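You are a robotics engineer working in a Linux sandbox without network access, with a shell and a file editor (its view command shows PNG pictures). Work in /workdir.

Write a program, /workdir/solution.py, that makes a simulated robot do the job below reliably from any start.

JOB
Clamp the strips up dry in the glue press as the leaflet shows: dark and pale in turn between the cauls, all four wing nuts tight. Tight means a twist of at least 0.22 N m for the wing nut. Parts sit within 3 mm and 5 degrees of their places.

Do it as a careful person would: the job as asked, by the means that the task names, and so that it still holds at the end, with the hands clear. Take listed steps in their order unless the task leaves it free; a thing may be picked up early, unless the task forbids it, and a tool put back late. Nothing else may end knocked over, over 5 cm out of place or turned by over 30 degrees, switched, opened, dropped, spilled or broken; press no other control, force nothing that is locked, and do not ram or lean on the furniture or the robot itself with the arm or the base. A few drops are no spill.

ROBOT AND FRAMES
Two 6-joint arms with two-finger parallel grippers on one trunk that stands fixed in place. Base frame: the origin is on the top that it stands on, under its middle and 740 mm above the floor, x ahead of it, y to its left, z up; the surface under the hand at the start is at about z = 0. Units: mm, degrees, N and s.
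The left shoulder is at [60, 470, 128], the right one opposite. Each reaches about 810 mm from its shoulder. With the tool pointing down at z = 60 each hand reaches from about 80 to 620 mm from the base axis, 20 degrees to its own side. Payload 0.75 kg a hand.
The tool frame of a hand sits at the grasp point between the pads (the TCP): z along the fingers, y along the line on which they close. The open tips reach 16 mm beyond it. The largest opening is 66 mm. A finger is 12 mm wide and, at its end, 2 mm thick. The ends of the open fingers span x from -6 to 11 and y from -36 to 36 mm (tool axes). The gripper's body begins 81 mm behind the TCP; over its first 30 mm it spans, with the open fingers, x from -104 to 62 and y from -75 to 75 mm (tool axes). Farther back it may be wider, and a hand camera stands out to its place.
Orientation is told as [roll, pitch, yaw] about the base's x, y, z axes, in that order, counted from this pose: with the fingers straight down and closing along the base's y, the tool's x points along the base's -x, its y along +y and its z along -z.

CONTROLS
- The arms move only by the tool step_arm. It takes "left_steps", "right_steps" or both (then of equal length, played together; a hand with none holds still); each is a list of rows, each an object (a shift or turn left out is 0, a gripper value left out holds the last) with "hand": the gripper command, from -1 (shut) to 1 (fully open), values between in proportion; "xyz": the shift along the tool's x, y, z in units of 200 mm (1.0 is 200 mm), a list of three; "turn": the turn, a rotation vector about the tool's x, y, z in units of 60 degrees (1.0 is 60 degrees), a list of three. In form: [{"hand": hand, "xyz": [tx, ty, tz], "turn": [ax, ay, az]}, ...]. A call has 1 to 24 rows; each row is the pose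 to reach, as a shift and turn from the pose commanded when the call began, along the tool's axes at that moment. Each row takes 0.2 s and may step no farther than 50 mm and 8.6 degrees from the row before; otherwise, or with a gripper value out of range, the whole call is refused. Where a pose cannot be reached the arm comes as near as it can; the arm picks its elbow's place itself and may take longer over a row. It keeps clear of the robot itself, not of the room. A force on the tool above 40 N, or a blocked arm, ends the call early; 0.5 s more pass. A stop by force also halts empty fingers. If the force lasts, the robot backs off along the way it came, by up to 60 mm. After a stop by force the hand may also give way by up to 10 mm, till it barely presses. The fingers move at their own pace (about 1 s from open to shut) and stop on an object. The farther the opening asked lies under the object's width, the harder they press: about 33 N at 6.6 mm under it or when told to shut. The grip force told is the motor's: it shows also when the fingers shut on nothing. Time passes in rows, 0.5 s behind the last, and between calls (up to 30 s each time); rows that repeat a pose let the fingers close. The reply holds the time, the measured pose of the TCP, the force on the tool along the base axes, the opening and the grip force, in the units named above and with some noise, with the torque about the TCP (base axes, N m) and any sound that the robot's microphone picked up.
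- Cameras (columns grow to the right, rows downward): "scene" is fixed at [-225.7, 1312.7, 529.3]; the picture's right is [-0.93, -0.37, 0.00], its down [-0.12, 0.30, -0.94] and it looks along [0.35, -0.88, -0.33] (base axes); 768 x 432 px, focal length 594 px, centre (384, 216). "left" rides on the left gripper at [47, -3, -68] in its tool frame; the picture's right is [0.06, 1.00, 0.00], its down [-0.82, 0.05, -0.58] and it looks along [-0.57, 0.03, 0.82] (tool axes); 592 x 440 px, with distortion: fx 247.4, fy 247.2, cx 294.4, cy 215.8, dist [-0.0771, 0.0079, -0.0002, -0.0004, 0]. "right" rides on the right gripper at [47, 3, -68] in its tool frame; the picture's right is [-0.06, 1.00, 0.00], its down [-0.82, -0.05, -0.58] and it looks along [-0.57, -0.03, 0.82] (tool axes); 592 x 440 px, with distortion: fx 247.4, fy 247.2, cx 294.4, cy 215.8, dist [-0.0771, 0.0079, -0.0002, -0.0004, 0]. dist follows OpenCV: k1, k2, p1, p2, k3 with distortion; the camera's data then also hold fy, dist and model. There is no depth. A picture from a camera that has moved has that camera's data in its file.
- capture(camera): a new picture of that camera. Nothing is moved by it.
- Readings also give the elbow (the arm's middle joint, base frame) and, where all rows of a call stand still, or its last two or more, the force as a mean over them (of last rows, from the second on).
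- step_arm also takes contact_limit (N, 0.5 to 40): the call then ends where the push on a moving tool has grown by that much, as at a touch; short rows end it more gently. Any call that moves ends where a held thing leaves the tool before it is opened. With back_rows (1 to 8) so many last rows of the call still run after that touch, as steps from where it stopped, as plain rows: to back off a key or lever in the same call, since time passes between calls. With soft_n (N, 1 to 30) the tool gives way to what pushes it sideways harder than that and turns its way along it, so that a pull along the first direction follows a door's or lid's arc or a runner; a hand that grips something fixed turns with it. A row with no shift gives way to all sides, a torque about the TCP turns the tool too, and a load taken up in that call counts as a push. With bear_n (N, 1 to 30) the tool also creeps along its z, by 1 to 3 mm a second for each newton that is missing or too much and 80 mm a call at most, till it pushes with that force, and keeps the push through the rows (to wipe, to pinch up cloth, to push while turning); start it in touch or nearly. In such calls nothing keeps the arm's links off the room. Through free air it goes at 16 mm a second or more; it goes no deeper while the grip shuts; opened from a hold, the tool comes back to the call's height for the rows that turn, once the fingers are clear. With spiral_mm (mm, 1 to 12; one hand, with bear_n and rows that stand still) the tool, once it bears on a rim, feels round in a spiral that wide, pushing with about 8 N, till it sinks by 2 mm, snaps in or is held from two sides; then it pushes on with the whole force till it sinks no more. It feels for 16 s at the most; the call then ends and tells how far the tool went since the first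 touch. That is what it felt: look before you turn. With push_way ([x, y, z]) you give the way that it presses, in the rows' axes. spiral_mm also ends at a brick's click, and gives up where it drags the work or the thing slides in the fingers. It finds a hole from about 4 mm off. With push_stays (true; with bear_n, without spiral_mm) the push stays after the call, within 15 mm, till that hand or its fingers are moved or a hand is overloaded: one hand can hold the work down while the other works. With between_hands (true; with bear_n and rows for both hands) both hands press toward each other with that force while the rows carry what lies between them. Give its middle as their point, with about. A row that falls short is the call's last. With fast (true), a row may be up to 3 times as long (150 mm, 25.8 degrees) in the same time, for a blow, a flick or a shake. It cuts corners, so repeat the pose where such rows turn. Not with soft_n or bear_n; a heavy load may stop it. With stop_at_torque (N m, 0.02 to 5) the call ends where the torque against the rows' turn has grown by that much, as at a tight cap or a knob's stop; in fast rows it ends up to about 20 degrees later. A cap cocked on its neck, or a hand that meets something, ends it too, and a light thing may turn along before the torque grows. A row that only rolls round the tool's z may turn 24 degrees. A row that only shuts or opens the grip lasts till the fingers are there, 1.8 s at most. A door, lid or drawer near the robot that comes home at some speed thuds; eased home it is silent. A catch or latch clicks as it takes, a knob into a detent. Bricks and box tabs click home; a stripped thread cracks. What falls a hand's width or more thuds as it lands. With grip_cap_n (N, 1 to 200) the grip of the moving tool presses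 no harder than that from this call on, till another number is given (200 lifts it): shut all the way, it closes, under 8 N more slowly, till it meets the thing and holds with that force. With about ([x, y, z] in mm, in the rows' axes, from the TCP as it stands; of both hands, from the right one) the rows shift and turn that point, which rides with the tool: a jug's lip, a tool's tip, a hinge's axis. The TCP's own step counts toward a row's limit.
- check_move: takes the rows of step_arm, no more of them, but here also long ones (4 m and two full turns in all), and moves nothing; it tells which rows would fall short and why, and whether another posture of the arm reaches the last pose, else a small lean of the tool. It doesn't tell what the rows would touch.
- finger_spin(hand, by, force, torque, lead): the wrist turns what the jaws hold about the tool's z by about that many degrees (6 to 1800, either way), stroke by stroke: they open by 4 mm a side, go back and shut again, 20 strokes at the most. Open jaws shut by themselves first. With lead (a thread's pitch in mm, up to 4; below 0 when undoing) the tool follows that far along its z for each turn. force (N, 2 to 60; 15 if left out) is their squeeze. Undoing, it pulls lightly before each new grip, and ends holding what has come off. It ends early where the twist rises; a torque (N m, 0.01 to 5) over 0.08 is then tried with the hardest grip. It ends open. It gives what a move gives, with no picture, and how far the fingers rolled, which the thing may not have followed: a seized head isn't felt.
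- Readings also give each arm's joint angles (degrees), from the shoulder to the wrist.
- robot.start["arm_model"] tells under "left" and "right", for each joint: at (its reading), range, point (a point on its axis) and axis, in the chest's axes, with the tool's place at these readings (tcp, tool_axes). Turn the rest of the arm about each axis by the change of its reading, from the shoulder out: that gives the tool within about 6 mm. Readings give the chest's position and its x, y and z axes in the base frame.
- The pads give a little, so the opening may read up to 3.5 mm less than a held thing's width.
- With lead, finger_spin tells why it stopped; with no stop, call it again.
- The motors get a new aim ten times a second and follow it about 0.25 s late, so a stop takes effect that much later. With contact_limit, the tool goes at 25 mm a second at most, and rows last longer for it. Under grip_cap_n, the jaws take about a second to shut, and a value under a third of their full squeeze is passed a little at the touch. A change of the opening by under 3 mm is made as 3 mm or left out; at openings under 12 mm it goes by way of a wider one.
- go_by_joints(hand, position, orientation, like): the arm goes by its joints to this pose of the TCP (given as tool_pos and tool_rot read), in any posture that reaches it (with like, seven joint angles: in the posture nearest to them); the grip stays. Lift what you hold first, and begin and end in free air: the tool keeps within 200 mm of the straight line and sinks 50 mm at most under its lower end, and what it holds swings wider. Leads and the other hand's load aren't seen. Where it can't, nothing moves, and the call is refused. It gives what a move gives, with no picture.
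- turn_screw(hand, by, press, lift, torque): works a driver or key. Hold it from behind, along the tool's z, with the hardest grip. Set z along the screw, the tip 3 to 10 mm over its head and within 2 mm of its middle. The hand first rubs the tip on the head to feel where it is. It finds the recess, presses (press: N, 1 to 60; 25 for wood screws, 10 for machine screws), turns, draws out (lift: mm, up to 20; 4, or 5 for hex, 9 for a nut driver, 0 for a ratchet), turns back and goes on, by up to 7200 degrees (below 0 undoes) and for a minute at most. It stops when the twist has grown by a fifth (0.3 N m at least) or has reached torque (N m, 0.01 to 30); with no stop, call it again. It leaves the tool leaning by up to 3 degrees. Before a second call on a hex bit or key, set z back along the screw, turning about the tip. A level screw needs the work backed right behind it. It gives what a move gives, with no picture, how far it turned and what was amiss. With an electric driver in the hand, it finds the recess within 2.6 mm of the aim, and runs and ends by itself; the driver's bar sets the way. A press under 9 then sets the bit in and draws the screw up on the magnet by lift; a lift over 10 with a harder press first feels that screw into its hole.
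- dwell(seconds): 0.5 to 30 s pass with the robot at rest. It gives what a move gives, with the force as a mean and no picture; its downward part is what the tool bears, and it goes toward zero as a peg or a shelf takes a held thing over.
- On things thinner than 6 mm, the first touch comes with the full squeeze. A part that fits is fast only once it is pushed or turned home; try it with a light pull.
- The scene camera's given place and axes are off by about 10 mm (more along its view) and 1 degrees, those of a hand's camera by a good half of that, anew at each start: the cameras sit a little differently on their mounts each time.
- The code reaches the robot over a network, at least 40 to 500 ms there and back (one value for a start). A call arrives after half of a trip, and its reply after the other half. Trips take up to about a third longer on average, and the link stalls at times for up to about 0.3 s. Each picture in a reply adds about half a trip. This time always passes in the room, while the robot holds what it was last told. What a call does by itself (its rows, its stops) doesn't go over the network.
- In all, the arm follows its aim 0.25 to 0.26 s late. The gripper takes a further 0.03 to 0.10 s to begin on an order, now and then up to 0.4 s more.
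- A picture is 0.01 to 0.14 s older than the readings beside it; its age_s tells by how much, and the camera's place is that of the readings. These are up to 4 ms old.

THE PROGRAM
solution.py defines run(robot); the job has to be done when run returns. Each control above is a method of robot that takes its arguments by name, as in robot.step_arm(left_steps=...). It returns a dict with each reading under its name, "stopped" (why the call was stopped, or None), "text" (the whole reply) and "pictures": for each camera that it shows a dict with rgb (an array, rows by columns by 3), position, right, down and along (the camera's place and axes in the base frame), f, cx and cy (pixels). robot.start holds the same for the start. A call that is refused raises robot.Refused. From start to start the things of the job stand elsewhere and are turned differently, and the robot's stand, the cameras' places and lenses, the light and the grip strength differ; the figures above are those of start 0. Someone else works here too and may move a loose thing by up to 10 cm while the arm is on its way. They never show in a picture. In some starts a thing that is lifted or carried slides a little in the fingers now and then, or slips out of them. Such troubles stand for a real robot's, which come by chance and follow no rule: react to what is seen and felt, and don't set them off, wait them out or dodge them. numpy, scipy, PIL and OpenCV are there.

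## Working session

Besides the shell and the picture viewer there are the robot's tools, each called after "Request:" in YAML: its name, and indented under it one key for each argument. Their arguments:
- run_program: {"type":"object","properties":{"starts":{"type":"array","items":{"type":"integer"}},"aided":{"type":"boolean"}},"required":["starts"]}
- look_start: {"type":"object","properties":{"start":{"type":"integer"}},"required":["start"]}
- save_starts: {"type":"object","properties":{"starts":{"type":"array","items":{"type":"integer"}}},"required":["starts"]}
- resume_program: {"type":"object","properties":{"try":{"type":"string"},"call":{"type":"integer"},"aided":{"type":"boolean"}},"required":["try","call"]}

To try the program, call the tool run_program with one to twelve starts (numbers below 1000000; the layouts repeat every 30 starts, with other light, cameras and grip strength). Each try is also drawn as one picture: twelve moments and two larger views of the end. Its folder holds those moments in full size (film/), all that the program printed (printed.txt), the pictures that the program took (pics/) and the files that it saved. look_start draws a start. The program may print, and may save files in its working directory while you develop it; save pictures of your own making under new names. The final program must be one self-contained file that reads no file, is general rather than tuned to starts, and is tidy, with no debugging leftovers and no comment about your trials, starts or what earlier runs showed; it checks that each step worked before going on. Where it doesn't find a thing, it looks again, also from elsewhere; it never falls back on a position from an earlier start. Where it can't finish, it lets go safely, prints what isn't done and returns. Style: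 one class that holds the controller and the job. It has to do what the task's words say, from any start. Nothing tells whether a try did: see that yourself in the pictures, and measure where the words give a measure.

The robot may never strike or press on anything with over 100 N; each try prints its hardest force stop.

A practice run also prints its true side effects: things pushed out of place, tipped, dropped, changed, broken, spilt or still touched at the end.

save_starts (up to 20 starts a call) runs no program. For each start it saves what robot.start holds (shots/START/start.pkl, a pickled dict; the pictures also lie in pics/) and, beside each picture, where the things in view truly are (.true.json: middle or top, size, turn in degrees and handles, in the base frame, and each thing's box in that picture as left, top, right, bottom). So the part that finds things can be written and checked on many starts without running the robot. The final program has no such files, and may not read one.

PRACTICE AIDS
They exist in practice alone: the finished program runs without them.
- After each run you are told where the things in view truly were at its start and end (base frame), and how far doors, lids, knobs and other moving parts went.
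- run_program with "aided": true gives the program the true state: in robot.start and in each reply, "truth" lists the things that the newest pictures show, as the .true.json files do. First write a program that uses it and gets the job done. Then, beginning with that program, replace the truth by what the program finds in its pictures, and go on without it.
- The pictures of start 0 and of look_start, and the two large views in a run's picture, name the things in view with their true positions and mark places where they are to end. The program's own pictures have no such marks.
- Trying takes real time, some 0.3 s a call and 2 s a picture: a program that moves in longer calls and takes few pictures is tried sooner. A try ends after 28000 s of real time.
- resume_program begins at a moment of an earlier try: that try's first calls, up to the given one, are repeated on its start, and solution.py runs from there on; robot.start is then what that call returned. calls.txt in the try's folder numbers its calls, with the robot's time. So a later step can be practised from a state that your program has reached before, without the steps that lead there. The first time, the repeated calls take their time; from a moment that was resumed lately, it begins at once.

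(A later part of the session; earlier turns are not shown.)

```bash
cd /workdir; sed -n 150,185p src/p2_shapes.py; cat src/p5_motion.py src/p6_plan.py
```

```text
    + [line((0, s * 210, 6), (75, s * 210, 136), (0, s, 0), 2) for s in (1, -1)], spacing=8.0)
MAST = make_shape([post(0, 0, 60, (0, 60)), np.vstack([post(0, 0, 35, [60]), post(-100, 0, 35, [500])])],
                  spacing=10.0)
ARM_FOOT = make_shape([post(0, 0, 115, (0, 22)), post(0, 0, 75, (22, 170))], spacing=10.0)
PALM = make_shape([box((-41, 26), (-78, 78), (-120, -82)), box((-24, 24), (-52, 52), (-84, -66)),
                   box((-38, 38), (-38, 38), (-235, -120)), box((-124, -40), (-23, 23), (-148, -94)),
                   box((43, 61), (-11, 11), (-88, -66))], spacing=10.0)
FINGER = finger_shape()
HAND_CORNERS = np.vstack([PALM.corners, box((-1.3, 8.5), (-35, 35), [FINGERTIP])])
STRIP, CAUL = plank_shape(210, 44, 10, 88, 5.5), plank_shape(210, 44, 12, 88, 5.5)
BATTEN = plank_shape(116, 28, 16, 42, 5)
PIN, WASHER, NUT = pin_shape(), washer_shape(), nut_shape()


def finger_outline(width):
    """The edges of both fingers that stand out against a bright wall, in the tool frame."""
    edges = []
    for s in (1, -1):
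        for start, end, darker in (((-3.31, 0.41, 10), (-19.68, 5.01, -35), (0, 1, 0)),
                                   ((9.65, 4.1, 10), (14.74, 14.74, -15), (0, -1, -1))):
            ends = (np.array([start, end]) + (0, width / 2, 0)) * (1, s, 1)
            edges.append(line(*ends, unit(darker) * (1, s, 1)))
    return Record(planes=[], edges=np.vstack(edges), rounds=(), centre=np.zeros(3), radius=60.0)


def hand_parts(width):
    """The hand's solids as (pose in the tool frame, shape)."""
    finger = frame((0, width / 2, 0))
    return [(finger, FINGER), (np.diag([1, -1, 1, 1]) @ finger, FINGER), (np.eye(4), PALM)]


def limbs(rounds, eye):
    """The outlines that upright cones show to an eye."""
    edges = []
    for x, y, low_radius, low, high_radius, high in rounds:
        radius, way = low_radius + (high_radius - low_radius) * (eye[2] - low) / (high - low), eye[:2] - (x, y)
    # -------------------------------------------------------------- motion

    def other(self, arm):
        return self.arms[arm is self.arms[0]]

    @staticmethod
    def reserve(arm, q):
        """How far joint readings are from their limits, the elbow from the side wall, or the hand from its own arm."""
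        swing, shoulder = (q + arm.offset)[:2] * RAD
        elbow = arm.side * arm.base.pose[1, 3] - UPPER_ARM[2] * math.sin(shoulder) * math.sin(swing) + 50
        reserve = min((q - JOINT_LOW).min(), (JOINT_HIGH - q).min(), (arm.wall - elbow) / 2)
        if q[2] > 125:
            x, y, z = apply(joint_frames(arm.side, q)[-1], HAND_CORNERS).T
            reserve = min(reserve, (np.hypot(x, y) - np.interp(z, (55, 75), (122, 80))).min())
        return reserve

    def solve(self, arm, tool):
        """Joint readings at which the tool truly is at a pose (None if out of reach), and the stretch."""
        q, stretch = joint_angles(arm.side, inverse(arm.base.pose) @ tool @ inverse(arm.slack.pose))
        q = q - arm.offset
        return q if stretch < REACH and self.reserve(arm, q) > 0 else None, stretch

    def joints_for(self, arm, tool):
        q = self.solve(arm, tool)[0]
        if q is None:
            raise NoWay("a pose is out of reach")
        return q

    def strain(self, arm, tool):
        """How awkward a pose is for an arm, more so if the present step has tried it; infinite without reserve."""
        q, stretch = self.solve(arm, tool)
        if q is None or stretch > REACH - 4 or self.reserve(arm, q) < 5:
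            return math.inf
        return ((max(0, stretch - 560) / 22) ** 2 + (max(0, stretch - 582) / 5) ** 2 + (q[3] / 50) ** 2
                + (q[5] / 130) ** 2 + sum(6 * math.exp(-(size(q - tried) / 12) ** 2) for tried in arm.tried))

    def send(self, arm, commands, width=None, **options):
        """Play commanded joint angles, one set to a row; tell whether that was cut short."""
        for first in range(0, len(commands), 24):
            start, rows = inverse(joint_frames(arm.side, arm.command)[-1]), []
            for q in commands[first:first + 24]:
                step = start @ joint_frames(arm.side, q)[-1]
                rows.append({"xyz": (step[:3, 3] / 200).tolist(), "turn": (turn_between(np.eye(4), step) / 60).tolist()})
            if width is not None:
                arm.asked, rows[0]["hand"] = width, 2 * min(width, OPEN) / OPEN - 1
            reply = self.robot.step_arm(**{arm.name + "_steps": rows}, **options)
            arm.command, arm.width, arm.reply = q, reply[arm.name + "_width"], reply
            self.note_joints(arm, self.read_joints(arm, self.read_tool(reply, arm.name)))
            if reply["stopped"] or "out of reach" in reply["text"]:
                # The robot has set its command anew; the next move in free air shows where to.
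                arm.command, arm.trim, arm.adrift = arm.q, np.zeros((2, 6)), True
                return True
        return False

    @staticmethod
    def lead(arm, q):
        """How far the command has to be ahead of the joints, going the way they last went."""
        sag, friction = joint_lag(arm.side, q)
        return arm.way * friction - sag + np.where(arm.way > 0, *arm.trim)

    @staticmethod
    def paced(arm, commands, speed):
        """Rows along a string of commands that start and end gently; speed is in mm a row."""
        commands = np.array(commands)
        poses = [joint_frames(arm.side, q)[-1] for q in commands]
        effort = np.cumsum([0] + [max(size(b[:3, 3] - a[:3, 3]), 5.4 * size(turn_between(a, b)), 1e-3) / speed
                                  for a, b in zip(poses, poses[1:])])
        for count in itertools.count(2):
            steps = np.minimum(1, np.minimum(np.arange(1, count + 1) / 2, np.arange(count, 0, -1) / 3))
            if steps.sum() >= effort[-1]:
                at = steps.cumsum() / steps.sum() * effort[-1]
                return list(np.array([np.interp(at, effort, joint) for joint in commands.T]).T)

    def follow(self, arm, legs, speed, width=None, free=True):
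        """Take the joints through strings of readings; in free air, learn the lead from the result."""
        rows, last = [arm.command], arm.q
        for leg in legs:
            commands = [rows[-1]]
            for q in leg:
                way = np.where(np.abs(q - last) > 0.05, np.sign(q - last), arm.way)
                if (way != arm.way).any():
                    # Joints that turn back take up their friction before any of them moves on.
                    arm.way = way
                    commands.append(last + self.lead(arm, last))
                commands.append(q + self.lead(arm, q))
                last = q
            rows += self.paced(arm, commands, speed)
        if self.send(arm, rows[1:] + rows[-1:] * 2, width):
            arm.tried.append(arm.q)
            raise Trouble(f"the {arm.name} arm was stopped")
        if free and arm.adrift:
            arm.command, arm.adrift = arm.command + arm.q - last, False
        elif free:
            share = np.where([arm.way > 0, arm.way < 0], 0.5, 0.3)
            arm.trim = np.clip(arm.trim + share * (last - arm.q), -1.5, 1.5)

    def straight(self, arm, start, end, spacing=10.0):
        count = int(max(size(end[:3, 3] - start[:3, 3]), 3 * size(turn_between(start, end))) / spacing) + 1
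        return [self.joints_for(arm, blend(start, end, k / count)) for k in range(1, count + 1)]

    def glide(self, arm, tool, speed=15, width=None, free=True):
        """Move in a straight line."""
        self.follow(arm, [self.straight(arm, self.tool(arm), tool)], speed, width, free)

    def settle(self, arm, tool, tolerance, points=(PINCH,), tries=8):
        """Correct the pose till the given points of the hand are where they should be; height counts less."""
        for attempt in range(tries + 1):
            miss = max(size(each * (1, 1, 0.4)) for each in apply(self.tool(arm), points) - apply(tool, points))
            if miss < tolerance or attempt == tries:
                return miss
            self.follow(arm, [[self.joints_for(arm, tool)]], 15)

    def set_fingers(self, arm, width):
        self.send(arm, [arm.command], width)

    def travel(self, arm, goal, width=None):
        """Go to a pose by a way that is clear of everything known."""
        if self.other(arm).at_work:
            self.park(self.other(arm))
        self.move_clear(arm, goal, width)
        arm.at_work = True

    def move_clear(self, arm, goal, width=None):
        if width is not None and width < arm.width - 3:
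            self.set_fingers(arm, width)
        legs = self.route(arm, goal, max(arm.width, width or 0))
        arm.trim *= 0.4
        self.follow(arm, legs, 30 if self.held(arm) else 40, width)

    def park(self, arm):
        self.move_clear(arm, hand_pose((320, arm.side * 460, 280)))
        arm.at_work = False

    # ------------------------------------------------------------ planning

    def obstacles(self, arm=None, but=None):
        """Points on everything that an arm has to keep off."""
        bodies = [(self.where(thing), thing.shape) for thing in self.things if thing is not but and not thing.holder]
        bodies += [(frame((60, y, 0)), ARM_FOOT) for y in (470, -470)] + [(np.eye(4), MAST)]
        if self.press and not self.named("leaflet"):
            bodies += [(shifted(self.press.pose, (260, y, 0)), LEAFLET) for y in (60, -60)]
        if arm:
            other = self.other(arm)
            bodies += [(self.tool(other) @ pose, shape) for pose, shape in hand_parts(other.width)]
        return np.vstack([apply(pose, shape.cloud) for pose, shape in bodies])

    def room(self, cloud, tool, width, load=None):
        """Clearance of the hand, and of what it holds, from a cloud, the table and the side walls."""
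        parts = [(tool @ pose, shape) for pose, shape in hand_parts(width) + ([(load.pose, load.shape)] if load else [])]
        corners = np.vstack([apply(pose, shape.corners) for pose, shape in parts])
        floor, walls = corners[:, 2].min(), [arm.wall - (arm.side * corners[:, 1]).max() for arm in self.arms]
        return min(gap_to(cloud, parts), max(floor, min(3 * floor, 6)), *walls)

    def within_reach(self, arm, tool):
        """The pose drawn toward the shoulder till the arm reaches it with ease."""
        inward = unit((arm.base.pose[:3, 3] - apply(tool, (0, 0, -HAND_LENGTH))) * (1, 1, 0))
        for distance in range(0, 300, 5):
            if self.solve(arm, shifted(tool, distance * inward))[1] < REACH - 5:
                return shifted(tool, distance * inward)
        return tool

    def route(self, arm, goal, width):
        """Legs that lead to a pose: away from the start, across, and in to the goal."""
        cloud, load, start = self.obstacles(arm), self.held(arm), self.tool(arm)
        ends = [(pose[:3, 3], self.room(cloud, pose, width, load)) for pose in (start, goal)]

        def clear(leg, limits, widening=0.0, least=-math.inf):
            for tool in (self.tool(arm, leg[k]) for k in self.random.permutation(len(leg))):
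                needed = min(20, *(gap - 1.5 + widening * size(tool[:3, 3] - at) for at, gap in limits))
                if self.room(cloud, tool, width, load) < max(needed, least):
                    return False
            return True

        def ways_out(pose):
            yield 0, [self.joints_for(arm, pose)]
            ways = [(UP, 0), (-pose[:3, 2], 5)] + [(unit(turned(z=a)[:3, 0] + 2 * UP), 60) for a in range(0, 360, 90)]
            for (way, extra), distance in itertools.product(ways, (30, 60, 100, 150, 210)):
                try:
                    top = self.within_reach(arm, shifted(pose, distance * way))
                    yield distance + extra, [self.joints_for(arm, pose)] + self.straight(arm, pose, top)
                except NoWay:
                    continue

        if ends[1][1] < 0:
            raise NoWay("the hand has no room")
        outs, ins, checked = list(ways_out(start)), list(ways_out(goal)), {}
        for (_, out), (_, back) in sorted(itertools.product(outs, ins), key=lambda pair: pair[0][0] + pair[1][0]):
            for leg, end in zip((out, back), ends):
                if id(leg) not in checked:
                    checked[id(leg)] = clear(leg[1:], [end])
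            if checked[id(out)] and checked[id(back)]:
                swing = np.abs(back[-1] - out[-1]) @ (9, 8, 7, 3, 4, 2)
                across = list(np.linspace(out[-1], back[-1], int(swing / 18) + 2)[1:])
                if all(self.reserve(arm, q) > 0 for q in across) and clear(across, ends, 0.15, 0.5):
                    return [leg for leg in (out[1:], across, back[-2::-1]) if leg]
        raise NoWay("the arm has no clear way")

    def viewpoint(self, arm, target, distance, facing, slant, clearance=25):
        """The free pose nearest to the one asked from which the camera has target just ahead of the fingers."""
        cloud, options = self.obstacles(), []
        for swing, tip, back in itertools.product(range(-180, 180, 15), range(-10, 41, 10), (1, 1.25, 1.6)):
            tool = hand_pose((0, 0, 0), facing + swing, slant + tip - 12)
            ray = apply(tool @ turned(y=-12), UP)
            tool = shifted(tool, target - back * distance * ray - apply(tool, arm.mount.pose[:3, 3]))
            if slant + tip <= 65:
                options.append(((swing / 30) ** 2 + (tip / 12) ** 2 + 8 * (back - 1) + self.strain(arm, tool) / 2, tool))
        for cost, tool in sorted(options, key=lambda option: option[0]):
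            if cost < math.inf and self.room(cloud, tool, OPEN, self.held(arm)) >= clearance:
                return cost, tool
        return math.inf, None

    def peek(self, arm, target, distance, swing=0, slant=15, facing=None):
        """Go and look at a point; swing turns the camera from the arm's own direction."""
        target = np.array(target, float)
        if facing is None:
            facing = heading(target - arm.shoulder[:3, 3]) + arm.side * swing
        tool = self.viewpoint(arm, target, distance, facing, slant)[1]
        if tool is None:
            raise NoWay("there is no place to look from")
        self.travel(arm, tool, None if self.held(arm) else OPEN)
        return self.look(arm) if self.rack else self.snap(arm)

    def nearest_arm(self, point):
        return min(self.arms, key=lambda arm: size(point[:2] - arm.shoulder[:2, 3]) - 40 * arm.at_work)

    def level(self, points):
        """Height of the highest bare surface under some points."""
        for fixture, half, top in ((self.press, (62, 125), PRESS_TOP), (self.rack, (50, 160), RACK_TOP)):
            if (np.abs(apply(inverse(fixture.pose), points)[..., :2]) < half).all(-1).any():
                return top
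        return 0.0

    def plan(self, thing, grips, goals, arms=None):
        """The easiest arm, grip and goal for moving a thing, or None."""
        def room_above(tool, opening, heights):
            near, gap = cloud[np.abs(cloud[:, 1] - tool[1, 3]) < 230], math.inf
            for height in heights:
                gap = gap if gap < 1.2 else min(gap, self.room(near, shifted(tool, height * UP), opening))
            return gap

        def hidden(arm, grip, goal):
            pose = shifted(goal.pose, goal.rise / 2 * UP)
            eye = (pose @ grip @ arm.mount.pose)[:3, 3]
            return 1 - visible(eye, apply(pose, thing.shape.keys), [(self.press.pose, PRESS)]).mean()

        cloud, options = self.obstacles(but=thing), []
        for grip in grips:
            tool = thing.pose @ grip.tool
            tips = apply(tool, box((-1.3, 8.5), (-grip.opening / 2, grip.opening / 2), [FINGERTIP]))
            lift = self.level(tips) + 1.6 - tips[:, 2].min()
            if tool[2, 2] > -0.5 or lift > grip.play:
                continue
            tool = shifted(tool, max(lift, 0) * UP)
            for arm in arms or self.arms:
                pick = Record(arm=arm, grip=inverse(thing.pose) @ tool, width=grip.width, opening=grip.opening, gap=None)
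                cost = grip.cost + (self.strain(arm, tool) + self.strain(arm, shifted(tool, HOVER * UP))) / 2
                for goal in goals if cost < math.inf else ():
                    end = goal.pose @ pick.grip
                    if end[2, 2] < -0.5:
                        strain = (self.strain(arm, end) + self.strain(arm, shifted(end, goal.rise * UP))) / 2
                        options.append((cost + strain + goal.cost + 0.3 * self.other(arm).at_work, pick, goal))
        best = None
        for cost, pick, goal in sorted(options, key=lambda option: option[0]):
            if cost >= (best.cost if best else math.inf):
                break
            if pick.gap is None:
                pick.gap = room_above(thing.pose @ pick.grip, pick.opening, (0, 12, 28, HOVER))
            for fall in np.arange(0, goal.spare + 1, 4) if pick.gap > 1.2 else ():
                gap = room_above(goal.pose @ pick.grip, pick.opening, np.linspace(fall, goal.rise, 4))
                total = (cost + fall / 10 + max(0, 5 - pick.gap) + max(0, 6 - gap) / 2
                         + 8 * hidden(pick.arm, pick.grip, goal))
                if gap > 1.2 and total < (best.cost if best else math.inf):
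                    best = Record(**vars(pick), thing=thing, origin=thing.pose, goal=goal, fall=fall, cost=total)
                if gap > 6:
                    break
        return best
```

```bash
cd /workdir; cat src/p7_find.py
```

```text
    # ------------------------------------------------------- finding things

    def find_press(self):
        for (x, y), arm in itertools.product(((250, 0), (330, 80), (180, -80)), self.arms):
            view = self.peek(arm, (x, y + arm.side * 30, 0), 370, slant=20, facing=0)
            for pose in self.scan([view], PRESS, yawed(21, 3), (270, 0), (180, 280), 3, step=4):
                fit = self.confirm([view], stand_in(PRESS), pose, (6, 6, 12, 3, 3, 3))
                if fit.match > SURE and fit.count > 80:
                    self.press = self.new_thing("press", PRESS, frame(fit.pose[:3, 3] * (1, 1, 0),
                                                (0, 0, heading(fit.pose[:, 0]))), flat(20, 4))
                    self.measure(view, self.press)
                    return [view]
        raise Trouble("the press was not found")

    def tour(self, arm):
        """Pictures of the press from all round, of the arm's side of the table, and of the fingers."""
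        views, centre = [], apply(self.press.pose, (0, 0, PRESS_TOP))
        for distance, swing, slant in ((330, 50, 15), (290, -50, 15), (300, -125, 5), (290, 0, 40),
                                       (270, 135, 5), (270, 65, 30)):
            for view in self.pictures(arm, [(centre + (0, arm.side * 25, 0), distance, swing, slant)]):
                self.measure(view, self.press, SURE)
                views.append(view)
        views += self.pictures(arm, [(centre + (170, arm.side * 70, 0), 300, 30, 35)]) + self.sweep(arm, 0)
        self.travel(arm, hand_pose((380, arm.side * 440, 300), tilt=50))
        for width in (18, OPEN):
            self.set_fingers(arm, width)
            views.append(self.snap(arm))
            views[-1].fingers = True
        return views

    def sweep(self, arm, shift):
        """Pictures that cover the arm's side of the table, the first of them looking outward."""
        inner = self.press.pose[1, 3] + arm.side * 220
        rows = np.linspace(arm.side * 430, inner, 2 + (arm.side * inner < 180))
        spots = [(350, arm.side * 560, 90 * arm.side, 25)] + [(330, y, -90 * arm.side, 10) for y in rows]
        spots += [(x, arm.side * 380, 0, 10) for x in (440, 240)]
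        return self.pictures(arm, [((x + shift, y + shift, 0), 370, 0, slant, facing + shift)
                                   for x, y, facing, slant in spots])

    def find_wall(self, arm, views):
        """How far out the table is free on an arm's side."""
        foot = Record(edges=line((-200, 0, 0), (200, 0, 0), (0, -arm.side, 0)), planes=[], rounds=(),
                      centre=np.zeros(3), radius=200.0)
        outermost = max((arm.side * apply(thing.pose, thing.shape.corners)[:, 1]).max() for thing in self.things)
        nearest = max(outermost + 8, 570)
        for pose in self.scan(views, foot, yawed(3, 1), (370, arm.side * (nearest + 130)), (1, 130), 1, 0.4):
            return arm.side * pose[1, 3] - 8
        return nearest + 120

    def calibrate(self, views):
        """Work the arms' errors out anew from stored views, starting from the present estimate."""
        now = [arm.q for arm in self.arms]
        for arm in self.arms:
            self.doubt_arm(arm)
        for thing in self.things:
            self.assume(thing, thing.pose, flat(8, 2))
        for view in views:
            self.note_joints(view.arm, view.q)
            if hasattr(view, "fingers"):
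                fingers = Record(shape=finger_outline(view.width), slot=None, holder=view.arm, pose=np.eye(4),
                                 pivot=np.zeros(3))
                view.fingers = self.measure(view, fingers, SURE)
            else:
                for thing in self.things:
                    self.measure(view, thing, SURE)
        for arm, q in zip(self.arms, now):
            self.note_joints(arm, q)
            self.assume(arm.slack, np.eye(4), SLACK)
        for view in views:
            view.camera = self.tool(view.arm, view.q) @ view.arm.mount.pose

    def identify(self, views, thing, pose, spread, least):
        """The name of what the views show of this shape near a pose (None if nothing), and its fit."""
        fit = self.confirm(views, thing, pose, spread)
        colour = self.colour(fit.views, thing, fit.pose) if fit.match > least and fit.count > 35 else None
        return None if colour is None else part_name(thing.shape, colour), fit

    def make_sure(self, fit, shape):
        """Identify a small part strictly, from closer by if it was only seen from afar."""
        point, views = apply(fit.pose, shape.centre), fit.views
        if fit.match < FAIR + 0.05 or min(size(view.camera[:3, 3] - point) for view in views) > 190:
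            views = self.pictures(self.nearest_arm(point), [(point, 160, swing, 20) for swing in (-40, 50)]) or views
        return self.identify(views, stand_in(shape), fit.pose, LOOSE, FAIR)

    def spot(self, views, shape, centre, span, groups, spread):
        """Names and poses of the unknown things of a shape in an area, the surest first; groups hold poses to try."""
        def is_new(pose):
            return all(size(apply(pose, shape.centre) - point) > 20 for point in taken)

        taken = [apply(thing.pose, thing.shape.centre) for thing in self.things if not (thing.holder or thing.lost)]
        small = shape in SMALL_PARTS
        found = [self.identify(views, stand_in(shape), pose, spread, SEEN if small else SURE) for rests in groups
                 for pose in self.scan(views, shape, rests, centre, span, 14, 0.1, 1.25 if small else 2.5)
                 if is_new(pose)]
        for name, fit in sorted(found, key=lambda each: -each[1].match):
            if name and is_new(fit.pose):
                name, fit = self.make_sure(fit, shape) if small else (name, fit)
                taken.append(apply(fit.pose, shape.centre))
                if name:
                    yield name, fit.pose

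    def named(self, name):
        return [thing for thing in self.things if thing.name == name]

    def survey(self):
        """Calibrate both arms and find the press, the rack and the planks."""
        self.things, self.press, self.rack = [], None, None
        for arm in self.arms:
            self.park(arm)
        views = self.find_press()
        for arm in self.arms:
            views += self.tour(arm)
        self.calibrate(views)
        table = [view for view in views if not hasattr(view, "fingers")]
        if not all(any(getattr(view, "fingers", None) for view in views if view.arm is arm) for arm in self.arms):
            raise Trouble("the fingers were not seen")
        for shift in (40, -40, None):
            behind = self.press.pose[:2, 3] + (205, 0)
            for pose in () if self.rack else self.scan(table, RACK, yawed(20, 2), behind, (100, 150), 1):
                fit = self.confirm(table, stand_in(RACK), pose, flat(3, 2))
                if fit.match > SEEN:
                    self.rack = self.new_thing("rack", RACK, fit.pose, flat(2, 1))
            for shape in (STRIP, BATTEN):
                for name, pose in self.spot(table, shape, *WHOLE_TABLE, [shape.rests], (2, 2, 1, 0.1, 0.1, 2)):
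                    if len(self.named(name)) < PLANKS[name][1]:
                        pose[2, 3] = PLANKS[name][0].thickness / 2
                        self.new_thing(name, PLANKS[name][0], pose, flat(2, 1))
            if self.rack and all(len(self.named(name)) == count for name, (_, count) in PLANKS.items()):
                break
            if shift is None:
                raise Trouble("not all the parts were found")
            for arm in self.arms:
                more = self.sweep(arm, shift)
                more += self.pictures(arm, [(apply(self.press.pose, (130, shift, 0)), 300, shift, 25)])
                views, table = views + more, table + more
        self.calibrate(views)
        for arm in self.arms:
            arm.wall = self.find_wall(arm, table)
        self.find_leaflet(table)
        self.add_small_parts()

    def find_leaflet(self, views):
        """The leaflet leans behind the rack; unless it is seen, the hands keep well away from there."""
        fit = max((self.confirm(views, stand_in(LEAFLET), self.rack.pose @ frame((80, y, 0)), (10, 30, 1, 0.1, 1, 2.5))
                   for y in (-60, 0, 60)), key=lambda fit: fit.match)
        if fit.match > SURE:
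            self.new_thing("leaflet", LEAFLET, fit.pose, GRAIN)

    def add_small_parts(self):
        """Expect the pins and washers at their seats on the rack; each is looked for before it is taken."""
        for shape, seat in [(PIN, (0, y, 54)) for y in (140, -140)] + [(WASHER, (-28, y, 27.7)) for y in RACK_ROW]:
            self.new_thing(SMALL_PARTS[shape], shape, self.rack.pose @ frame(seat), flat(2, 0))

    def find_nuts(self):
        """Search for the wing nuts, which may stand or lie anywhere on the rack."""
        for y in RACK_ROW[len(self.named("wing nut")):]:
            self.new_thing("wing nut", NUT, self.rack.pose @ frame((22, y, RACK_TOP)), GRAIN).lost = True
        self.find_lost()

    def pictures(self, arm, shots):
        """Views for those of the shots (arguments of peek) that the arm can get to."""
        views = []
        for shot in shots:
            with contextlib.suppress(NoWay):
                views.append(self.peek(arm, *shot))
        return views

    def searches(self, thing):
        """Ever wider sets of views for a lost thing, each with the middle and size of its area and poses to try."""
        point, shape, small = thing.pose[:3, 3].copy(), thing.shape, thing.shape in SMALL_PARTS
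        tops = sorted({round(apply(each.pose, each.shape.corners)[:, 2].max()) for each in self.things
                       if each.placed and each.name in PLANKS})
        levels = [0, 11, RACK_TOP, PRESS_TOP] + tops[-3:] + [PIN_TOP, STUD_TOP] * (not small)
        groups = [[shifted(pose, level * UP) for level in levels for pose in poses]
                  for poses in (shape.rests, shape.props)]
        if small and self.level(point) == RACK_TOP:
            views = [view for arm in self.arms for view in self.pictures(arm, [
                (apply(self.rack.pose, (15, arm.side * y, 27)), 140, swing, 30)
                for y, swing in ((100, -30), (35, 30))])]
            yield views, self.rack.pose[:2, 3], (85, 185), [[shifted(pose, RACK_TOP * UP) for pose in shape.rests]]
            yield views, self.rack.pose[:2, 3], (120, 220), groups
        point[2] = min(point[2], 70 if self.level(point) == PRESS_TOP else 10)
        arm = self.nearest_arm(point)
        views = self.pictures(arm, [(point, 190 if small else 290, swing, 12) for swing in (60, 0, -60)])
        yield views, point, (130, 130), groups
        for arm in self.arms if small else ():
            around = [point + 130 * turned(z=angle)[:3, 0] for angle in range(0, 360, 45)]
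            views = views + self.pictures(arm, [(spot * (1, 1, 0), 230, 0, 10) for spot in around
                                                if arm.side * spot[1] > -150 and spot[0] > 80])
        if small:
            yield views, point, (240, 240), groups
        for shift in (30, -30):
            views = []
            for arm in self.arms:
                views += self.sweep(arm, shift)
                views += self.pictures(arm, [(apply(self.press.pose, (x, 0, 0)), 300, shift, 20) for x in (0, 130)])
            yield views, *WHOLE_TABLE, groups[:1 if small else 2]

    def find_again(self, thing):
        """Search for a thing that is not where it was, and for others of its name that are lost."""
        def missing():
            return [each for each in self.named(thing.name) if each.lost]

        thing.lost = True
        for views, *area in self.searches(thing):
            for each in missing() if views else ():
                self.follow_leads(views, each)
            for name, pose in self.spot(views, thing.shape, *area, LOOSE) if views and missing() else ():
                if name == thing.name:
                    found = min(missing(), key=lambda each: size(each.pose[:3, 3] - pose[:3, 3]))
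                    found.placed = False
                    self.rest(found, pose)
                if not missing():
                    break
            if not thing.lost:
                return
        raise Trouble(f"a {thing.name} is lost")

    def follow_leads(self, views, thing):
        """See whether a lost thing is where it last was, where it was to go, or where it came from."""
        leads = [(thing.pose, thing.placed)]
        if thing.plan and not thing.placed:
            leads = [(thing.plan.goal.pose, thing.plan.goal.final), (thing.plan.origin, False)] + leads
        for pose, placed in leads:
            least = FAIR if thing.shape in SMALL_PARTS else SEEN if placed else SURE
            spins = yawed(90, 10) if thing.shape is NUT and lean(pose) < 45 else [np.eye(4)]
            name, fit = max((self.identify(views, stand_in(thing.shape, placed), pose @ spin, (1.5, 1.5, 2, 3, 3, 3), least)
                             for spin in spins), key=lambda each: each[1].match)
            if name == thing.name:
                thing.placed = placed
                return self.rest(thing, fit.pose)
        return None

    def find_lost(self):
        for thing in self.things:
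            if thing.lost:
                self.find_again(thing)
```

```bash
cd /workdir; cat src/p8_handle.py
```

```text
    # ------------------------------------------------------------ handling

    def rest(self, thing, pose, shift=3.0, turn=3.0):
        """Expect a thing to rest at about this pose."""
        thing.holder, thing.lost = None, False
        if thing.shape is PIN and lean(pose) < 45:
            pose = pose if pose[2, 2] > 0 else pose @ turned(x=180)
            self.assume(thing, pose, (0.4, 0.4, 1, turn, turn, 0), (0, 0, -40))
        else:
            self.assume(thing, pose, (shift, shift, 0.3, 0.5, 0.5, turn * (thing.shape is not WASHER)), thing.shape.centre)
        if thing.shape is NUT and lean(pose) > 45:
            # A nut on its side rolls on its hub till a wing touches.
            roll = 15 * np.r_[9 * RAD * np.cross(pose[:3, 2], UP), pose[:3, 2]]
            self.cov[thing.slot, thing.slot] += np.outer(roll, roll)

    def free_around(self, cloud, shape, pose):
        """Clearance of a thing on the table from a cloud and the side walls."""
        corners = apply(pose, shape.corners)
        return min(gap_to(cloud, [(pose, shape)], 45), *(arm.wall - (arm.side * corners[:, 1]).max() for arm in self.arms))

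    def table_goals(self, shape, attitudes):
        """Goals for a small part on the barest spot of each arm's side; attitudes are (pose, yaws, cost)."""
        cloud, goals = self.obstacles(), []
        for arm in self.arms:
            spots = [(350 + x, arm.side * (400 + y), 0) for x in range(-120, 121, 30) for y in range(-210, 121, 30)]
            spot = max(spots, key=lambda spot: self.free_around(cloud, shape, frame(spot))
                       - math.hypot(spot[0] - 350, abs(spot[1]) - 400) / 30)
            goals += [make_goal(shifted(pose, spot), 35, 0, cost, False)
                      for attitude, yaws, cost in attitudes for pose in resting(shape, attitude, yaws)]
        return goals

    def make_room(self, plank, grips, goals):
        """Slide a plank, with the fingertips on its top, to where it can be taken; tell whether there is a way."""
        cloud, start, shifts = self.obstacles(but=plank), plank.pose, []
        least = min(self.free_around(cloud, plank.shape, start), 8) - 1
        for angle in range(0, 360, 30):
            for distance in range(15, 91, 15):
                shift = distance * turned(z=angle)[:3, 0]
                gap = self.free_around(cloud, plank.shape, shifted(start, shift))
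                if gap < least:
                    break
                shifts.append((distance / 10 - gap / 3, shift))
        best, lowest = None, math.inf
        for cost, shift in sorted(shifts, key=lambda option: option[0]):
            plank.pose = shifted(start, shift)
            then = cost < lowest and self.plan(plank, grips, goals)
            plank.pose = start
            if then and then.gap > 3 and cost + then.cost < lowest:
                plan = self.plan(plank, touch_grips(plank.shape), [make_goal(shifted(start, shift), 30)])
                if plan:
                    best, lowest = plan, cost + then.cost
        if best and self.approach(best):
            self.slide(best)
        return bool(best)

    def slide(self, plan):
        arm, plank = plan.arm, plan.thing
        tool, shift = shifted(plank.pose @ plan.grip, 4 * UP), plan.goal.pose[:3, 3] - plank.pose[:3, 3]
        self.glide(arm, tool, 8)
        path = self.straight(arm, tool, shifted(tool, shift), 6.5)
        commands = [arm.command] * 6 + [arm.command + q - arm.q for q in path + path[-1:]]
        self.send(arm, commands, bear_n=8, push_way=(-tool[2, :3]).tolist())
        arm.adrift = True
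        self.rise(arm, HOVER)
        self.rest(plank, shifted(plank.pose, 0.7 * shift), 0.4 * size(shift), 6)
        if not self.measure(self.look(arm), plank):
            self.find_again(plank)

    def rise(self, arm, height):
        self.glide(arm, self.within_reach(arm, shifted(self.tool(arm), height * UP)), 12)

    def approach(self, plan):
        """Bring the open hand over a thing; tell whether the thing is still as planned."""
        thing, expected = plan.thing, plan.thing.pose
        self.travel(plan.arm, shifted(expected @ plan.grip, HOVER * UP), plan.opening)
        self.rest(thing, expected)
        if not self.measure(self.look(plan.arm), thing):
            self.find_again(thing)
            return False
        return size(thing.pose[:3, 3] - expected[:3, 3]) < 5 and size(turn_between(expected, thing.pose)) < 6

    def choose(self, name, point, ways):
        """Plan for the thing of a name that is nearest to a point and can be taken; None after making room for one."""
        things = sorted((thing for thing in self.named(name) if not thing.placed),
                        key=lambda thing: size(thing.pose[:3, 3] - point) + 10 * lean(thing.pose))
        tight = None
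        for thing in things:
            plan = self.plan(thing, *ways(thing))
            if plan and (plan.gap > 2.5 or name not in PLANKS):
                return plan
            tight = tight or plan
        if name in PLANKS and any(self.make_room(thing, *ways(thing)) for thing in things):
            return None
        for thing in things:
            tight = tight or self.plan(thing, spare_grips(thing.shape),
                                       self.table_goals(thing.shape, [(thing.pose, range(0, 360, 30), 0)]))
        if tight is None:
            raise Trouble(f"there is no way to take a {name}")
        return tight

    def fetch(self, name, point, ways):
        """Pick up a thing of a name for its place at a point; ways(thing) gives the grips and the goals."""
        for _ in range(10):
            plan = self.choose(name, point, ways)
            if plan and self.approach(plan):
                self.pick(plan)
                if plan.goal.final:
                    return plan
                self.put_down(plan)
        raise Trouble(f"the hand did not get a {name}")

    @staticmethod
    def pick_pose(plan):
        """The planned tool pose, shifted and turned about the vertical as its thing has been since."""
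        planned, now = plan.origin @ plan.grip, plan.thing.pose @ plan.grip
        twist = np.r_[apply(now, PINCH) - apply(planned, PINCH), 0, 0, turn_between(planned, now)[2]]
        return twisted(planned, twist, apply(planned, PINCH))

    def pick(self, plan):
        arm, thing = plan.arm, plan.thing
        arm.tried += [self.joints_for(arm, pose @ plan.grip) for pose in (plan.origin, plan.goal.pose)]
        self.glide(arm, shifted(self.pick_pose(plan), 20 * UP), width=plan.opening)
        if not self.measure(self.look(arm), thing):
            thing.lost = True
            raise Trouble(f"the {thing.name} is not where it was")
        tool = self.pick_pose(plan)
        self.settle(arm, shifted(tool, 16 * UP), 1.2, tries=2)
        self.glide(arm, shifted(tool, 3 * UP), 8)
        self.glide(arm, tool, 8)
        self.settle(arm, tool, 0.8, tries=3)
        if thing.shape is WASHER and thing.pose[2, 3] - self.level(tool[:3, 3]) < 4:
            # A washer that lies flat is only caught with the fingertips right down.
            self.glide(arm, shifted(tool, -2 * UP), 4, free=False)
        self.set_fingers(arm, 0)
        if not -4.5 < arm.width - plan.width < 2.5:
            self.set_fingers(arm, plan.opening)
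            thing.lost = True
            raise Trouble(f"the fingers missed the {thing.name}")
        plan.origin, pose = thing.pose, inverse(self.tool(arm)) @ thing.pose
        thing.holder, thing.plan = arm, plan
        self.assume(thing, pose, (0.8, 1, 0.8, 1.5, 1.5, 1.5), apply(inverse(pose), PINCH))
        self.rise(arm, 35)
        self.check_hold(thing)

    def check_hold(self, thing):
        """Feel that a thing is still in the fingers, and see how it sits there unless it is hidden."""
        if thing.holder.width < thing.plan.width - 6:
            raise Trouble(f"the {thing.name} has slipped out of the fingers")
        view = self.look(thing.holder)
        if (len(self.marks(view, thing, self.where(thing), np.zeros(3)).points) > 25
                and not self.measure(view, thing, FAINT, SLIPS)):
            raise Trouble(f"the {thing.name} is not seen in the fingers")

    def present(self, thing, pose, tolerance):
        """Bring a held thing exactly to a pose in free air."""
        tool = pose @ inverse(thing.pose)
        self.glide(thing.holder, tool, 10)
        self.settle(thing.holder, tool, tolerance, apply(thing.pose, thing.shape.keys))

    def lower(self, thing, pose, speed=6):
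        self.glide(thing.holder, pose @ inverse(thing.pose), speed, free=False)

    def let_go(self, plan, pose, rise=25):
        self.set_fingers(plan.arm, plan.opening)
        self.rest(plan.thing, pose)
        self.rise(plan.arm, rise)

    def put_down(self, plan):
        """Set a held thing down on the table or the rack, and see how it has come to rest."""
        arm, thing, pose = plan.arm, plan.thing, plan.goal.pose
        tool, level = pose @ plan.grip, self.level(pose[:3, 3])
        self.travel(arm, shifted(tool, plan.goal.rise * UP))
        self.measure(self.look(arm), thing, FAINT, SLIPS)
        tool = shifted(tool, max(level - apply(tool @ thing.pose, thing.shape.corners)[:, 2].min(), -1.5) * UP)
        self.glide(arm, shifted(tool, 8 * UP), 10)
        self.settle(arm, shifted(tool, 8 * UP), 1.5, tries=2)
        self.glide(arm, shifted(tool, -0.5 * UP), 5, free=False)
        self.set_fingers(arm, plan.opening)
        self.rest(thing, pose)
        if thing.shape is NUT and lean(pose) < 45:
            self.rest(thing, frame((*pose[:2, 3], level), (0, 0, heading(pose[:, 0]))), 4, 8)
        self.glide(arm, self.tool(arm) @ frame((0, 0, -22)), 6)
        self.rise(arm, 20)
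        if not self.measure(self.look(arm), thing, FAIR):
            self.find_again(thing)

    def lay_aside(self, thing):
        """Empty the hand: a plank goes back to where it lay, or else onto the bare table like the small parts."""
        plan, cloud = thing.plan, self.obstacles()
        goals = [make_goal(plan.origin, HOVER, cost=-5, final=False)] * (thing.name in PLANKS)
        goals += self.table_goals(thing.shape, [(plan.origin, range(0, 360, 15), 0)])
        options = []
        for goal, (grip, cost) in itertools.product(goals, ((inverse(thing.pose), 0), (plan.grip, 20))):
            low, high = goal.pose @ grip, shifted(goal.pose @ grip, goal.rise * UP)
            cost += goal.cost + self.strain(plan.arm, low) + self.strain(plan.arm, high)
            if cost < math.inf:
                gap = min(self.room(cloud, low, plan.opening), self.room(cloud, high, plan.opening, thing))
                options.append((cost + 10 * max(0, 1 - gap), goal, grip))
        if not options:
            raise NoWay(f"there is no place for the {thing.name}")
        _, plan.goal, plan.grip = min(options, key=lambda option: option[0])
        self.put_down(plan)

    def poke(self, thing, entry, enough):
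        """Lower a held thing gently from just above its entry pose; tell whether it sinks far enough."""
        self.present(thing, shifted(entry, 3 * UP), 0.8)
        for push in np.arange(5, enough + 12, 3.3):
            self.lower(thing, shifted(entry, -push * UP), 4)
            self.check_hold(thing)
            sunk = apply(entry, thing.shape.keys) - apply(self.where(thing), thing.shape.keys)
            depth, centred = sunk[:, 2].min(), size(sunk[:, :2].mean(0)) < 3
            if depth > enough:
                return centred
            if push > 8 and (depth < push / 5 or not centred):
                break
        return False

    def thread(self, thing, entries, enough=3.3):
        """Start a held thing onto its posts or into its hole, and return the shift with which it went in.

        entries() are its poses as it just meets them.  A long plank shows only its far end, at a glancing
        angle that makes it seem too far off, so it is aimed ahead, and by another amount if it catches.
        """
        arm, tool = thing.holder, thing.plan.goal.pose @ thing.plan.grip
        for ahead in (1.2, 1.2, 3.0, -0.6, 1.2, 4.0):
            shift = -ahead * unit(tool[:3, 0] * (1, 1, 0)) if thing.name in LAYERS else np.zeros(3)
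            self.travel(arm, self.within_reach(arm, shifted(entries()[0], shift + 20 * UP) @ inverse(thing.pose)))
            self.check_hold(thing)
            self.present(thing, shifted(entries()[0], shift + 7 * UP), 1.5)
            self.check_hold(thing)
            if all(self.poke(thing, shifted(entry, shift), enough) for entry in entries()):
                return shift
            self.rise(arm, 20)
            if thing.name in LAYERS:
                with contextlib.suppress(NoWay):
                    self.inspect()
        raise Trouble(f"the {thing.name} does not go in")
```

```bash
cd /workdir; cat src/p9_job.py; cat dev/y5.py
```

```text
    # --------------------------------------------------------------- steps

    def at_seat(self, name, seat):
        """The placed thing of this name that is at a seat, or None."""
        for thing in self.named(name):
            offset = np.abs(thing.pose[:3, 3] - (self.press.pose @ seat)[:3, 3])
            if thing.placed and (offset < (15, 15, 15 if name not in LAYERS else 9)).all():
                return thing
        return None

    def bring(self, name, seat, spins, grips, depth, spare=0.0, entries=None, enough=3.3):
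        """Fetch a thing and start it on its way down to a seat on the press, which lies depth below the entry."""
        goals = [make_goal(self.press.pose @ seat @ spin, depth + 22, spare) for spin in spins]
        plan = self.fetch(name, goals[0].pose[:3, 3], lambda thing: grips(thing, goals))
        seat = inverse(self.press.pose) @ plan.goal.pose
        entries = entries or (lambda plan: [shifted(self.press.pose @ seat, depth * UP)])
        shift = self.thread(plan.thing, lambda: entries(plan), enough)
        return plan, shifted(self.press.pose @ seat, shift)

    def leave(self, plan, pose, height, rise=25):
        """Lower a threaded thing to a height over its seat, and let it go."""
        self.lower(plan.thing, shifted(pose, height * UP), 8)
        self.let_go(plan, pose, rise)
        plan.thing.placed = True

    def check_seat(self, view, thing, spread):
        """See that a thing is where it was left; otherwise it counts as lost."""
        self.assume(thing, thing.pose, spread, thing.pivot)
        if not self.measure(view, thing):
            thing.lost = True
            raise Trouble(f"the {thing.name} is not seen in its place")

    def inspect(self):
        """Look down on the press, and see how the top plank lies and how the pins stand in it."""
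        centre = apply(self.press.pose, (0, 0, 100))
        arm = next((arm for arm in self.arms if self.held(arm)), self.nearest_arm(centre))
        view = self.peek(arm, centre, 170, slant=10, facing=0)
        planks = [thing for thing in self.things if thing.placed and thing.name in LAYERS]
        top = max(planks, key=lambda plank: plank.pose[2, 3], default=None)
        guided = top and self.measure(view, top) and top.pose[2, 3] > PRESS_TOP + 20
        for pin in self.named("guide pin"):
            if pin.placed:
                foot = min(apply(self.press.pose, [(*hole, PIN_TOP - 91) for hole in PIN_HOLES]),
                           key=lambda foot: size(foot - pin.pose[:3, 3]))
                way, play = pin.pose[:3, 2], 1.5
                if guided:
                    way = min(apply(top.pose, top.shape.keys * (1, 1, 0)) - foot, key=size)
                    play = min(play, 0.5 / size(way) / RAD)
                pose = frame(foot, np.cross(UP, unit(way)) / RAD) @ frame((0, 0, 40))
                self.assume(pin, pose, (0.3, 0.3, 0.15, play, play, 0), (0, 0, -40))
                self.measure(view, pin)
        return view

    def set_pin(self, hole):
        seat = frame((*hole, PIN_TOP - 51))
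        if not self.at_seat("guide pin", seat):
            spins = [turned(x=end) @ turned(z=spin) for end in (0, 180) for spin in range(0, 360, 15)]
            plan, pose = self.bring("guide pin", seat, spins, lambda pin, goals: (pin_grips(), goals), HOLE_DEPTH,
                                    enough=7)
            self.leave(plan, pose, -2, 35)
        pin = self.at_seat("guide pin", seat)
        self.check_seat(self.inspect(), pin, (0.4, 0.4, 1, 1.5, 1.5, 0))

    def pin_entries(self, plan):
        """A plank's poses as it meets the pins: both at once, or one after the other if they splay."""
        keys = plan.thing.shape.keys
        tops = sorted((np.r_[apply(pin.pose, (0, 0, 51))[:2], PIN_TOP] for pin in self.named("guide pin")),
                      key=lambda top: -top @ plan.goal.pose[:3, 0])
        level = turned(z=heading(tops[0] - tops[1]))
        if abs(size(tops[0] - tops[1]) - size(keys[0] - keys[1])) < 1.5 or PIN_TOP - plan.goal.pose[2, 3] < 20:
            return [shifted(level, np.mean(tops - apply(level, keys), 0))]
        slanted = [level @ turned(y=slant) for slant in (3.5, 2.5)]
        return [shifted(pose, top - apply(pose, key)) for pose, top, key in zip(slanted, tops, keys)]

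    def stack(self, name, level):
        """Lay a plank over the pins; the top one steers them and all under it, so it is laid again if it is off."""
        shape = PLANKS[name][0]
        seat = frame((0, 0, level + shape.thickness / 2), (0, 0, 90))
        for tolerance in (2.2, 2.6, math.inf):
            if not self.at_seat(name, seat):
                plan, pose = self.bring(name, seat, (turned(), turned(z=180)),
                                        lambda plank, goals: (plank_grips(shape), goals),
                                        PIN_TOP - level, min(32, PIN_TOP - level - 8), self.pin_entries)
                self.leave(plan, pose, plan.fall - 1)
            plank = self.at_seat(name, seat)
            self.check_seat(self.inspect(), plank, (1, 1, 2, 1, 1, 0.5))
            self.rest(plank, frame((*plank.pose[:2, 3], seat[2, 3]), (0, 0, heading(plank.pose[:, 0]))), 1, 0.5)
            if level + shape.thickness < STACK_TOP or size((plank.pose - self.press.pose)[:2, 3]) < tolerance:
                return
            plank.placed = False

    def lay_batten(self, y):
        seat = frame((0, y, STACK_TOP + BATTEN.thickness / 2))
        if not self.at_seat("cross batten", seat):
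            plan, pose = self.bring("cross batten", seat, (turned(), turned(z=180)),
                                    lambda batten, goals: (plank_grips(BATTEN), goals), STUD_TOP - STACK_TOP, 12)
            self.leave(plan, pose, plan.fall - 1)
        batten = self.at_seat("cross batten", seat)
        arm = self.nearest_arm(batten.pose[:3, 3])
        self.check_seat(self.peek(arm, batten.pose[:3, 3], 150, facing=-90 * arm.side), batten, (1, 1, 2, 1, 1, 1))
        self.rest(batten, self.press.pose @ seat, 1, 1)

    def set_washer(self, stud):
        seat = frame((*stud, (BATTEN_TOP + WASHER_TOP) / 2))
        if not self.at_seat("washer", seat):
            plan, pose = self.bring("washer", seat, yawed(180, 15), lambda washer, goals: (washer_grips(), goals),
                                    STUD_TOP - BATTEN_TOP)
            self.leave(plan, pose, 2)
            self.check_seat(self.look(plan.arm), plan.thing, (0.5, 0.5, 2, 1, 1, 0))
        self.rest(self.at_seat("washer", seat), self.press.pose @ seat, 0.5)

    def nut_ways(self, nut, goals):
        """A nut that stands goes to its stud; one that lies is first stood up, or else taken to the bare table."""
        tipped = math.acos(min(1.0, nut.pose[2, 2])) / RAD
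        if tipped < 45:
            return nut_grips(), goals
        lying = turned(z=-heading(nut.pose[:, 2])) @ shifted(nut.pose, -nut.pose[:3, 3])
        goals = self.table_goals(NUT, [(turned(y=short - tipped) @ lying, range(0, 360, 20), cost)
                                       for short, cost in ((0, 0), (12, 1), (24, 2), (ASLANT, 4), (80, 30))])
        # Past the ends of the rack the hand can lean far enough to set down a nut that it holds by the hub.
        for x, side in itertools.product((-28, 22), (1, -1)):
            spot = self.rack.pose @ frame((x, side * 133, RACK_TOP), (0, 0, -90 * side))
            if all(size(other.pose[:3, 3] - spot[:3, 3]) > 55 for other in self.named("wing nut") if other is not nut):
                goals += [make_goal(spot @ pose, 35, 0, 2 * math.cos(spin * RAD) ** 2, False) for spin in range(0, 360, 15)
                          for pose in resting(NUT, turned(y=ASLANT) @ turned(z=spin), range(-60, 61, 15))]
        return lying_grips(inverse(lying)), goals

    def set_nut(self, stud):
        """Put a nut on a stud and run it down to just over its washer."""
        seat = frame((*stud, STUD_TOP - 4.5))
        if not self.at_seat("wing nut", seat):
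            plan, pose = self.bring("wing nut", seat, yawed(180, 15), self.nut_ways, 4.5, enough=2.6)
            self.leave(plan, pose, -1)
        nut = self.at_seat("wing nut", seat)
        nut.stud, nut.drags = stud, []
        nut.arm = min(self.arms, key=lambda arm: self.solve(arm, hand_pose(nut.pose[:3, 3]))[1])
        self.assume(nut, nut.pose, (0.5, 0.5, 1.5, 2, 2, 5))
        for _ in range(20):
            self.reach_nut(nut)
            to_go = (nut.pose[2, 3] - WASHER_TOP - 0.7) / PITCH * 360
            if to_go < 60 and nut.drags:
                return self.rise(nut.arm, 35)
            self.spin(nut, np.clip(to_go, 30, 180))
        raise Trouble("the wing nut does not run down")

    def reach_nut(self, nut, behind=0):
        """Set the open fingers round a nut on its stud, so far behind its wing tips, with the wrist wound back."""
        def grip():
            centre = np.r_[nut.pose[:2, 3], nut.pose[2, 3] + 19]
            poses = [hand_pose(centre, heading(nut.pose[:, 0]) + behind + facing) for facing in (90, 270)]
            return min(poses, key=lambda pose: abs(joint_angles(arm.side, inverse(arm.base.pose) @ pose)[0][5]
                                                   - arm.offset[5] - arm.side * 70))

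        arm = nut.arm
        if size(self.tool(arm)[:3, 3] - grip()[:3, 3]) < 4:
            self.roll(arm, arm.side * (arm.q[5] - self.joints_for(arm, grip())[5]), 22)
        else:
            self.travel(arm, grip(), WING_SPAN + 12)
        view = self.look(arm)
        self.measure(view, self.at_seat("washer", frame((*nut.stud, WASHER_TOP))))
        if self.trial(view, nut).match < SURE:
            # The fingers may have come off the wings in the last stroke.
            upright = self.press.pose @ frame((*nut.stud, min(nut.pose[2, 3], STUD_TOP - 4.5)))
            poses = [nut.pose] + [upright @ spin for spin in yawed(90, 15)]
            nut.pose = max((self.confirm([view], nut, pose, (0.5, 0.5, 1, 1, 1, 6)) for pose in poses),
                           key=lambda fit: fit.match).pose
        if not self.measure(view, nut, SEEN, [(0.5, 0.5, 2, 3, 3, 20)]):
            nut.lost = True
            raise Trouble("the wing nut is not seen on its stud")
        self.settle(arm, grip(), 1.3, [np.zeros(3), (0, 15, 0)])

    def take_hold(self, nut, width):
        """Shut the fingers on a nut; return how far the wrist can turn it, which is 0 after a miss."""
        self.set_fingers(nut.arm, 0)
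        return nut.arm.side * nut.arm.q[5] + 162 if -5 < nut.arm.width - width < 3 else 0

    def end_stroke(self, nut, went):
        self.set_fingers(nut.arm, WING_SPAN + 12)
        nut.pose = shifted(nut.pose @ turned(z=-went), -went / 360 * PITCH * UP)
        self.doubt(nut, (0.15, 0.15, 0.3, 0.7, 0.7, 6))

    def roll(self, arm, angle, pace, **options):
        """Turn the wrist clockwise, by pace a row; return the twist against that, infinite after a stop."""
        arm.way[5] = -arm.side * np.sign(angle)
        angles = [*np.linspace(0, angle, int(abs(angle) / pace) + 2)[1:], angle]
        stopped = self.send(arm, [arm.command - arm.side * each * np.eye(6)[5] for each in angles], **options)
        return math.inf if stopped else arm.reply[arm.name + "_ft_torque"][2]

    def spin(self, nut, angle):
        """A quick stroke by the wing tips; tell whether the nut ran freely, with only the wrist's drag felt."""
        arm, angle, twist = nut.arm, min(angle, self.take_hold(nut, WING_SPAN)), math.inf
        start = arm.q[5]
        if angle > 0:
            twist = self.roll(arm, angle, 20 if nut.pose[2, 3] > WASHER_TOP + 0.5 else 7.9, stop_at_torque=0.22)
        self.end_stroke(nut, arm.side * (start - arm.q[5]))
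        free = twist < np.median(nut.drags or [0.3]) + 0.25
        nut.drags += [twist] * bool(free)
        return free

    def creep(self, nut):
        """A slow stroke by the hub, where the fingers wedge against the wings; tell whether the nut was tight."""
        self.reach_nut(nut, 70)
        most, drag, twist, went = min(130, self.take_hold(nut, HUB)), np.median(nut.drags), 0.0, 0.0
        while went < most and twist < TIGHT:
            step = np.clip((TIGHT + 0.02 - twist) / TWIST_PER_DEGREE, 1.5, 5)
            twist, went = self.roll(nut.arm, step, 9) - drag, went + step
        self.end_stroke(nut, max(0, went - 15))
        return TIGHT <= twist < math.inf and went < 40

    def tighten(self):
        """Draw the nuts down in turn, so that the battens stay level, till a whole round finds all of them tight."""
        nuts = [self.at_seat("wing nut", frame((*stud, WASHER_TOP))) for stud in STUDS]
        for stud, nut in zip(STUDS, nuts):
            if nut is None:
                self.set_nut(stud)
                return self.tighten()
        for loose in (nuts[:2], nuts[2:]):
            for nut in loose * 6:
                if nut in loose:
                    self.reach_nut(nut)
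                    loose = loose if self.spin(nut, 180) else [each for each in loose if each is not nut]
        firm = 0
        for nut in nuts * 15:
            firm = firm + 1 if self.creep(nut) else 0
            if firm == len(nuts):
                return None
        raise Trouble("the wing nuts do not get tight")

    def empty_hands(self):
        """Lay aside what the hands still hold, note what they have lost, and raise them."""
        for arm in self.arms:
            thing = self.held(arm)
            if thing:
                self.send(arm, [arm.command] * 5)
                if arm.width < thing.plan.width - 6:
                    thing.pose, thing.holder, thing.lost = self.where(thing), None, True
            if arm.at_work:
                self.set_fingers(arm, arm.asked if self.held(arm) else min(OPEN, max(arm.asked, arm.width + 8)))
                with contextlib.suppress(NoWay):
                    self.rise(arm, 30)
            if self.held(arm):
                self.lay_aside(thing)

    def recover(self):
        self.empty_hands()
        self.find_lost()

    def persist(self, step, *arguments):
        """Do a step; after a mishap, put things right and do it again."""
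        for arm in self.arms:
            arm.tried = []
        for attempt in range(6):
            try:
                if attempt:
                    self.recover()
                return step(*arguments)
            except (Trouble, self.robot.Refused) as trouble:
                if attempt == 5:
                    raise
                print(f"Trying again, as {trouble}.")

    def steps(self):
        """The job in the leaflet's order: words, method and arguments."""
        yield "finding the parts", self.survey
        for hole in PIN_HOLES:
            yield "guide pins", self.set_pin, hole
        level = PRESS_TOP
        for name in LAYERS:
            yield "stack of cauls and strips", self.stack, name, level
            level += PLANKS[name][0].thickness
        for y in (64, -64):
            yield "cross battens", self.lay_batten, y
        yield "washers", self.find_nuts
        for stud in STUDS:
            yield "washers", self.set_washer, stud
        for stud in STUDS:
            yield "wing nuts", self.set_nut, stud
        yield "tightening", self.tighten

    def work(self):
        steps = list(self.steps())
        try:
            while steps:
                self.persist(*steps[0][1:])
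                steps.pop(0)
            print("Done: the strips are clamped up and all four wing nuts are tight.")
        except (Trouble, self.robot.Refused) as trouble:
            print(f"Not done, as {trouble}: {', '.join(dict.fromkeys(step[0] for step in steps))}.")
            for _ in range(3):
                with contextlib.suppress(Trouble, self.robot.Refused):
                    self.empty_hands()
                    break
        for arm in self.arms:
            with contextlib.suppress(Trouble, self.robot.Refused):
                self.park(arm)


def run(robot):
    GluePress(robot).work()
exec(open('ld.py').read())
import time
def views(run,calls):
    s,v=load(run,calls[-1]); V=[]
    for c in calls:
        _,w=load(run,c); w.arm=next(a for a in s.arms if a.name==w.arm.name); V.append(w)
    s.random=np.random.default_rng(0)
    return s,V
if __name__=='__main__':
    s,V=views('050_start31',(117,119,121))
    for shape,rests,span,step in ((STRIP,STRIP.rests,(300,680),2.5),(PIN,PIN.rests,(130,130),1.25),(NUT,NUT.rests,(130,130),1.25),(PRESS,yawed(21,3),(180,280),4),(RACK,yawed(20,2),(100,150),2.5)):
        s.things=[t for t in s.things if t.shape not in (STRIP,CAUL,RACK)]
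        t=time.process_time(); P=s.scan(V,shape,rests,(400,-160),span,3,0.1,step); print(time.process_time()-t,shape.radius,[p[:3,3].round() for p in P])
```

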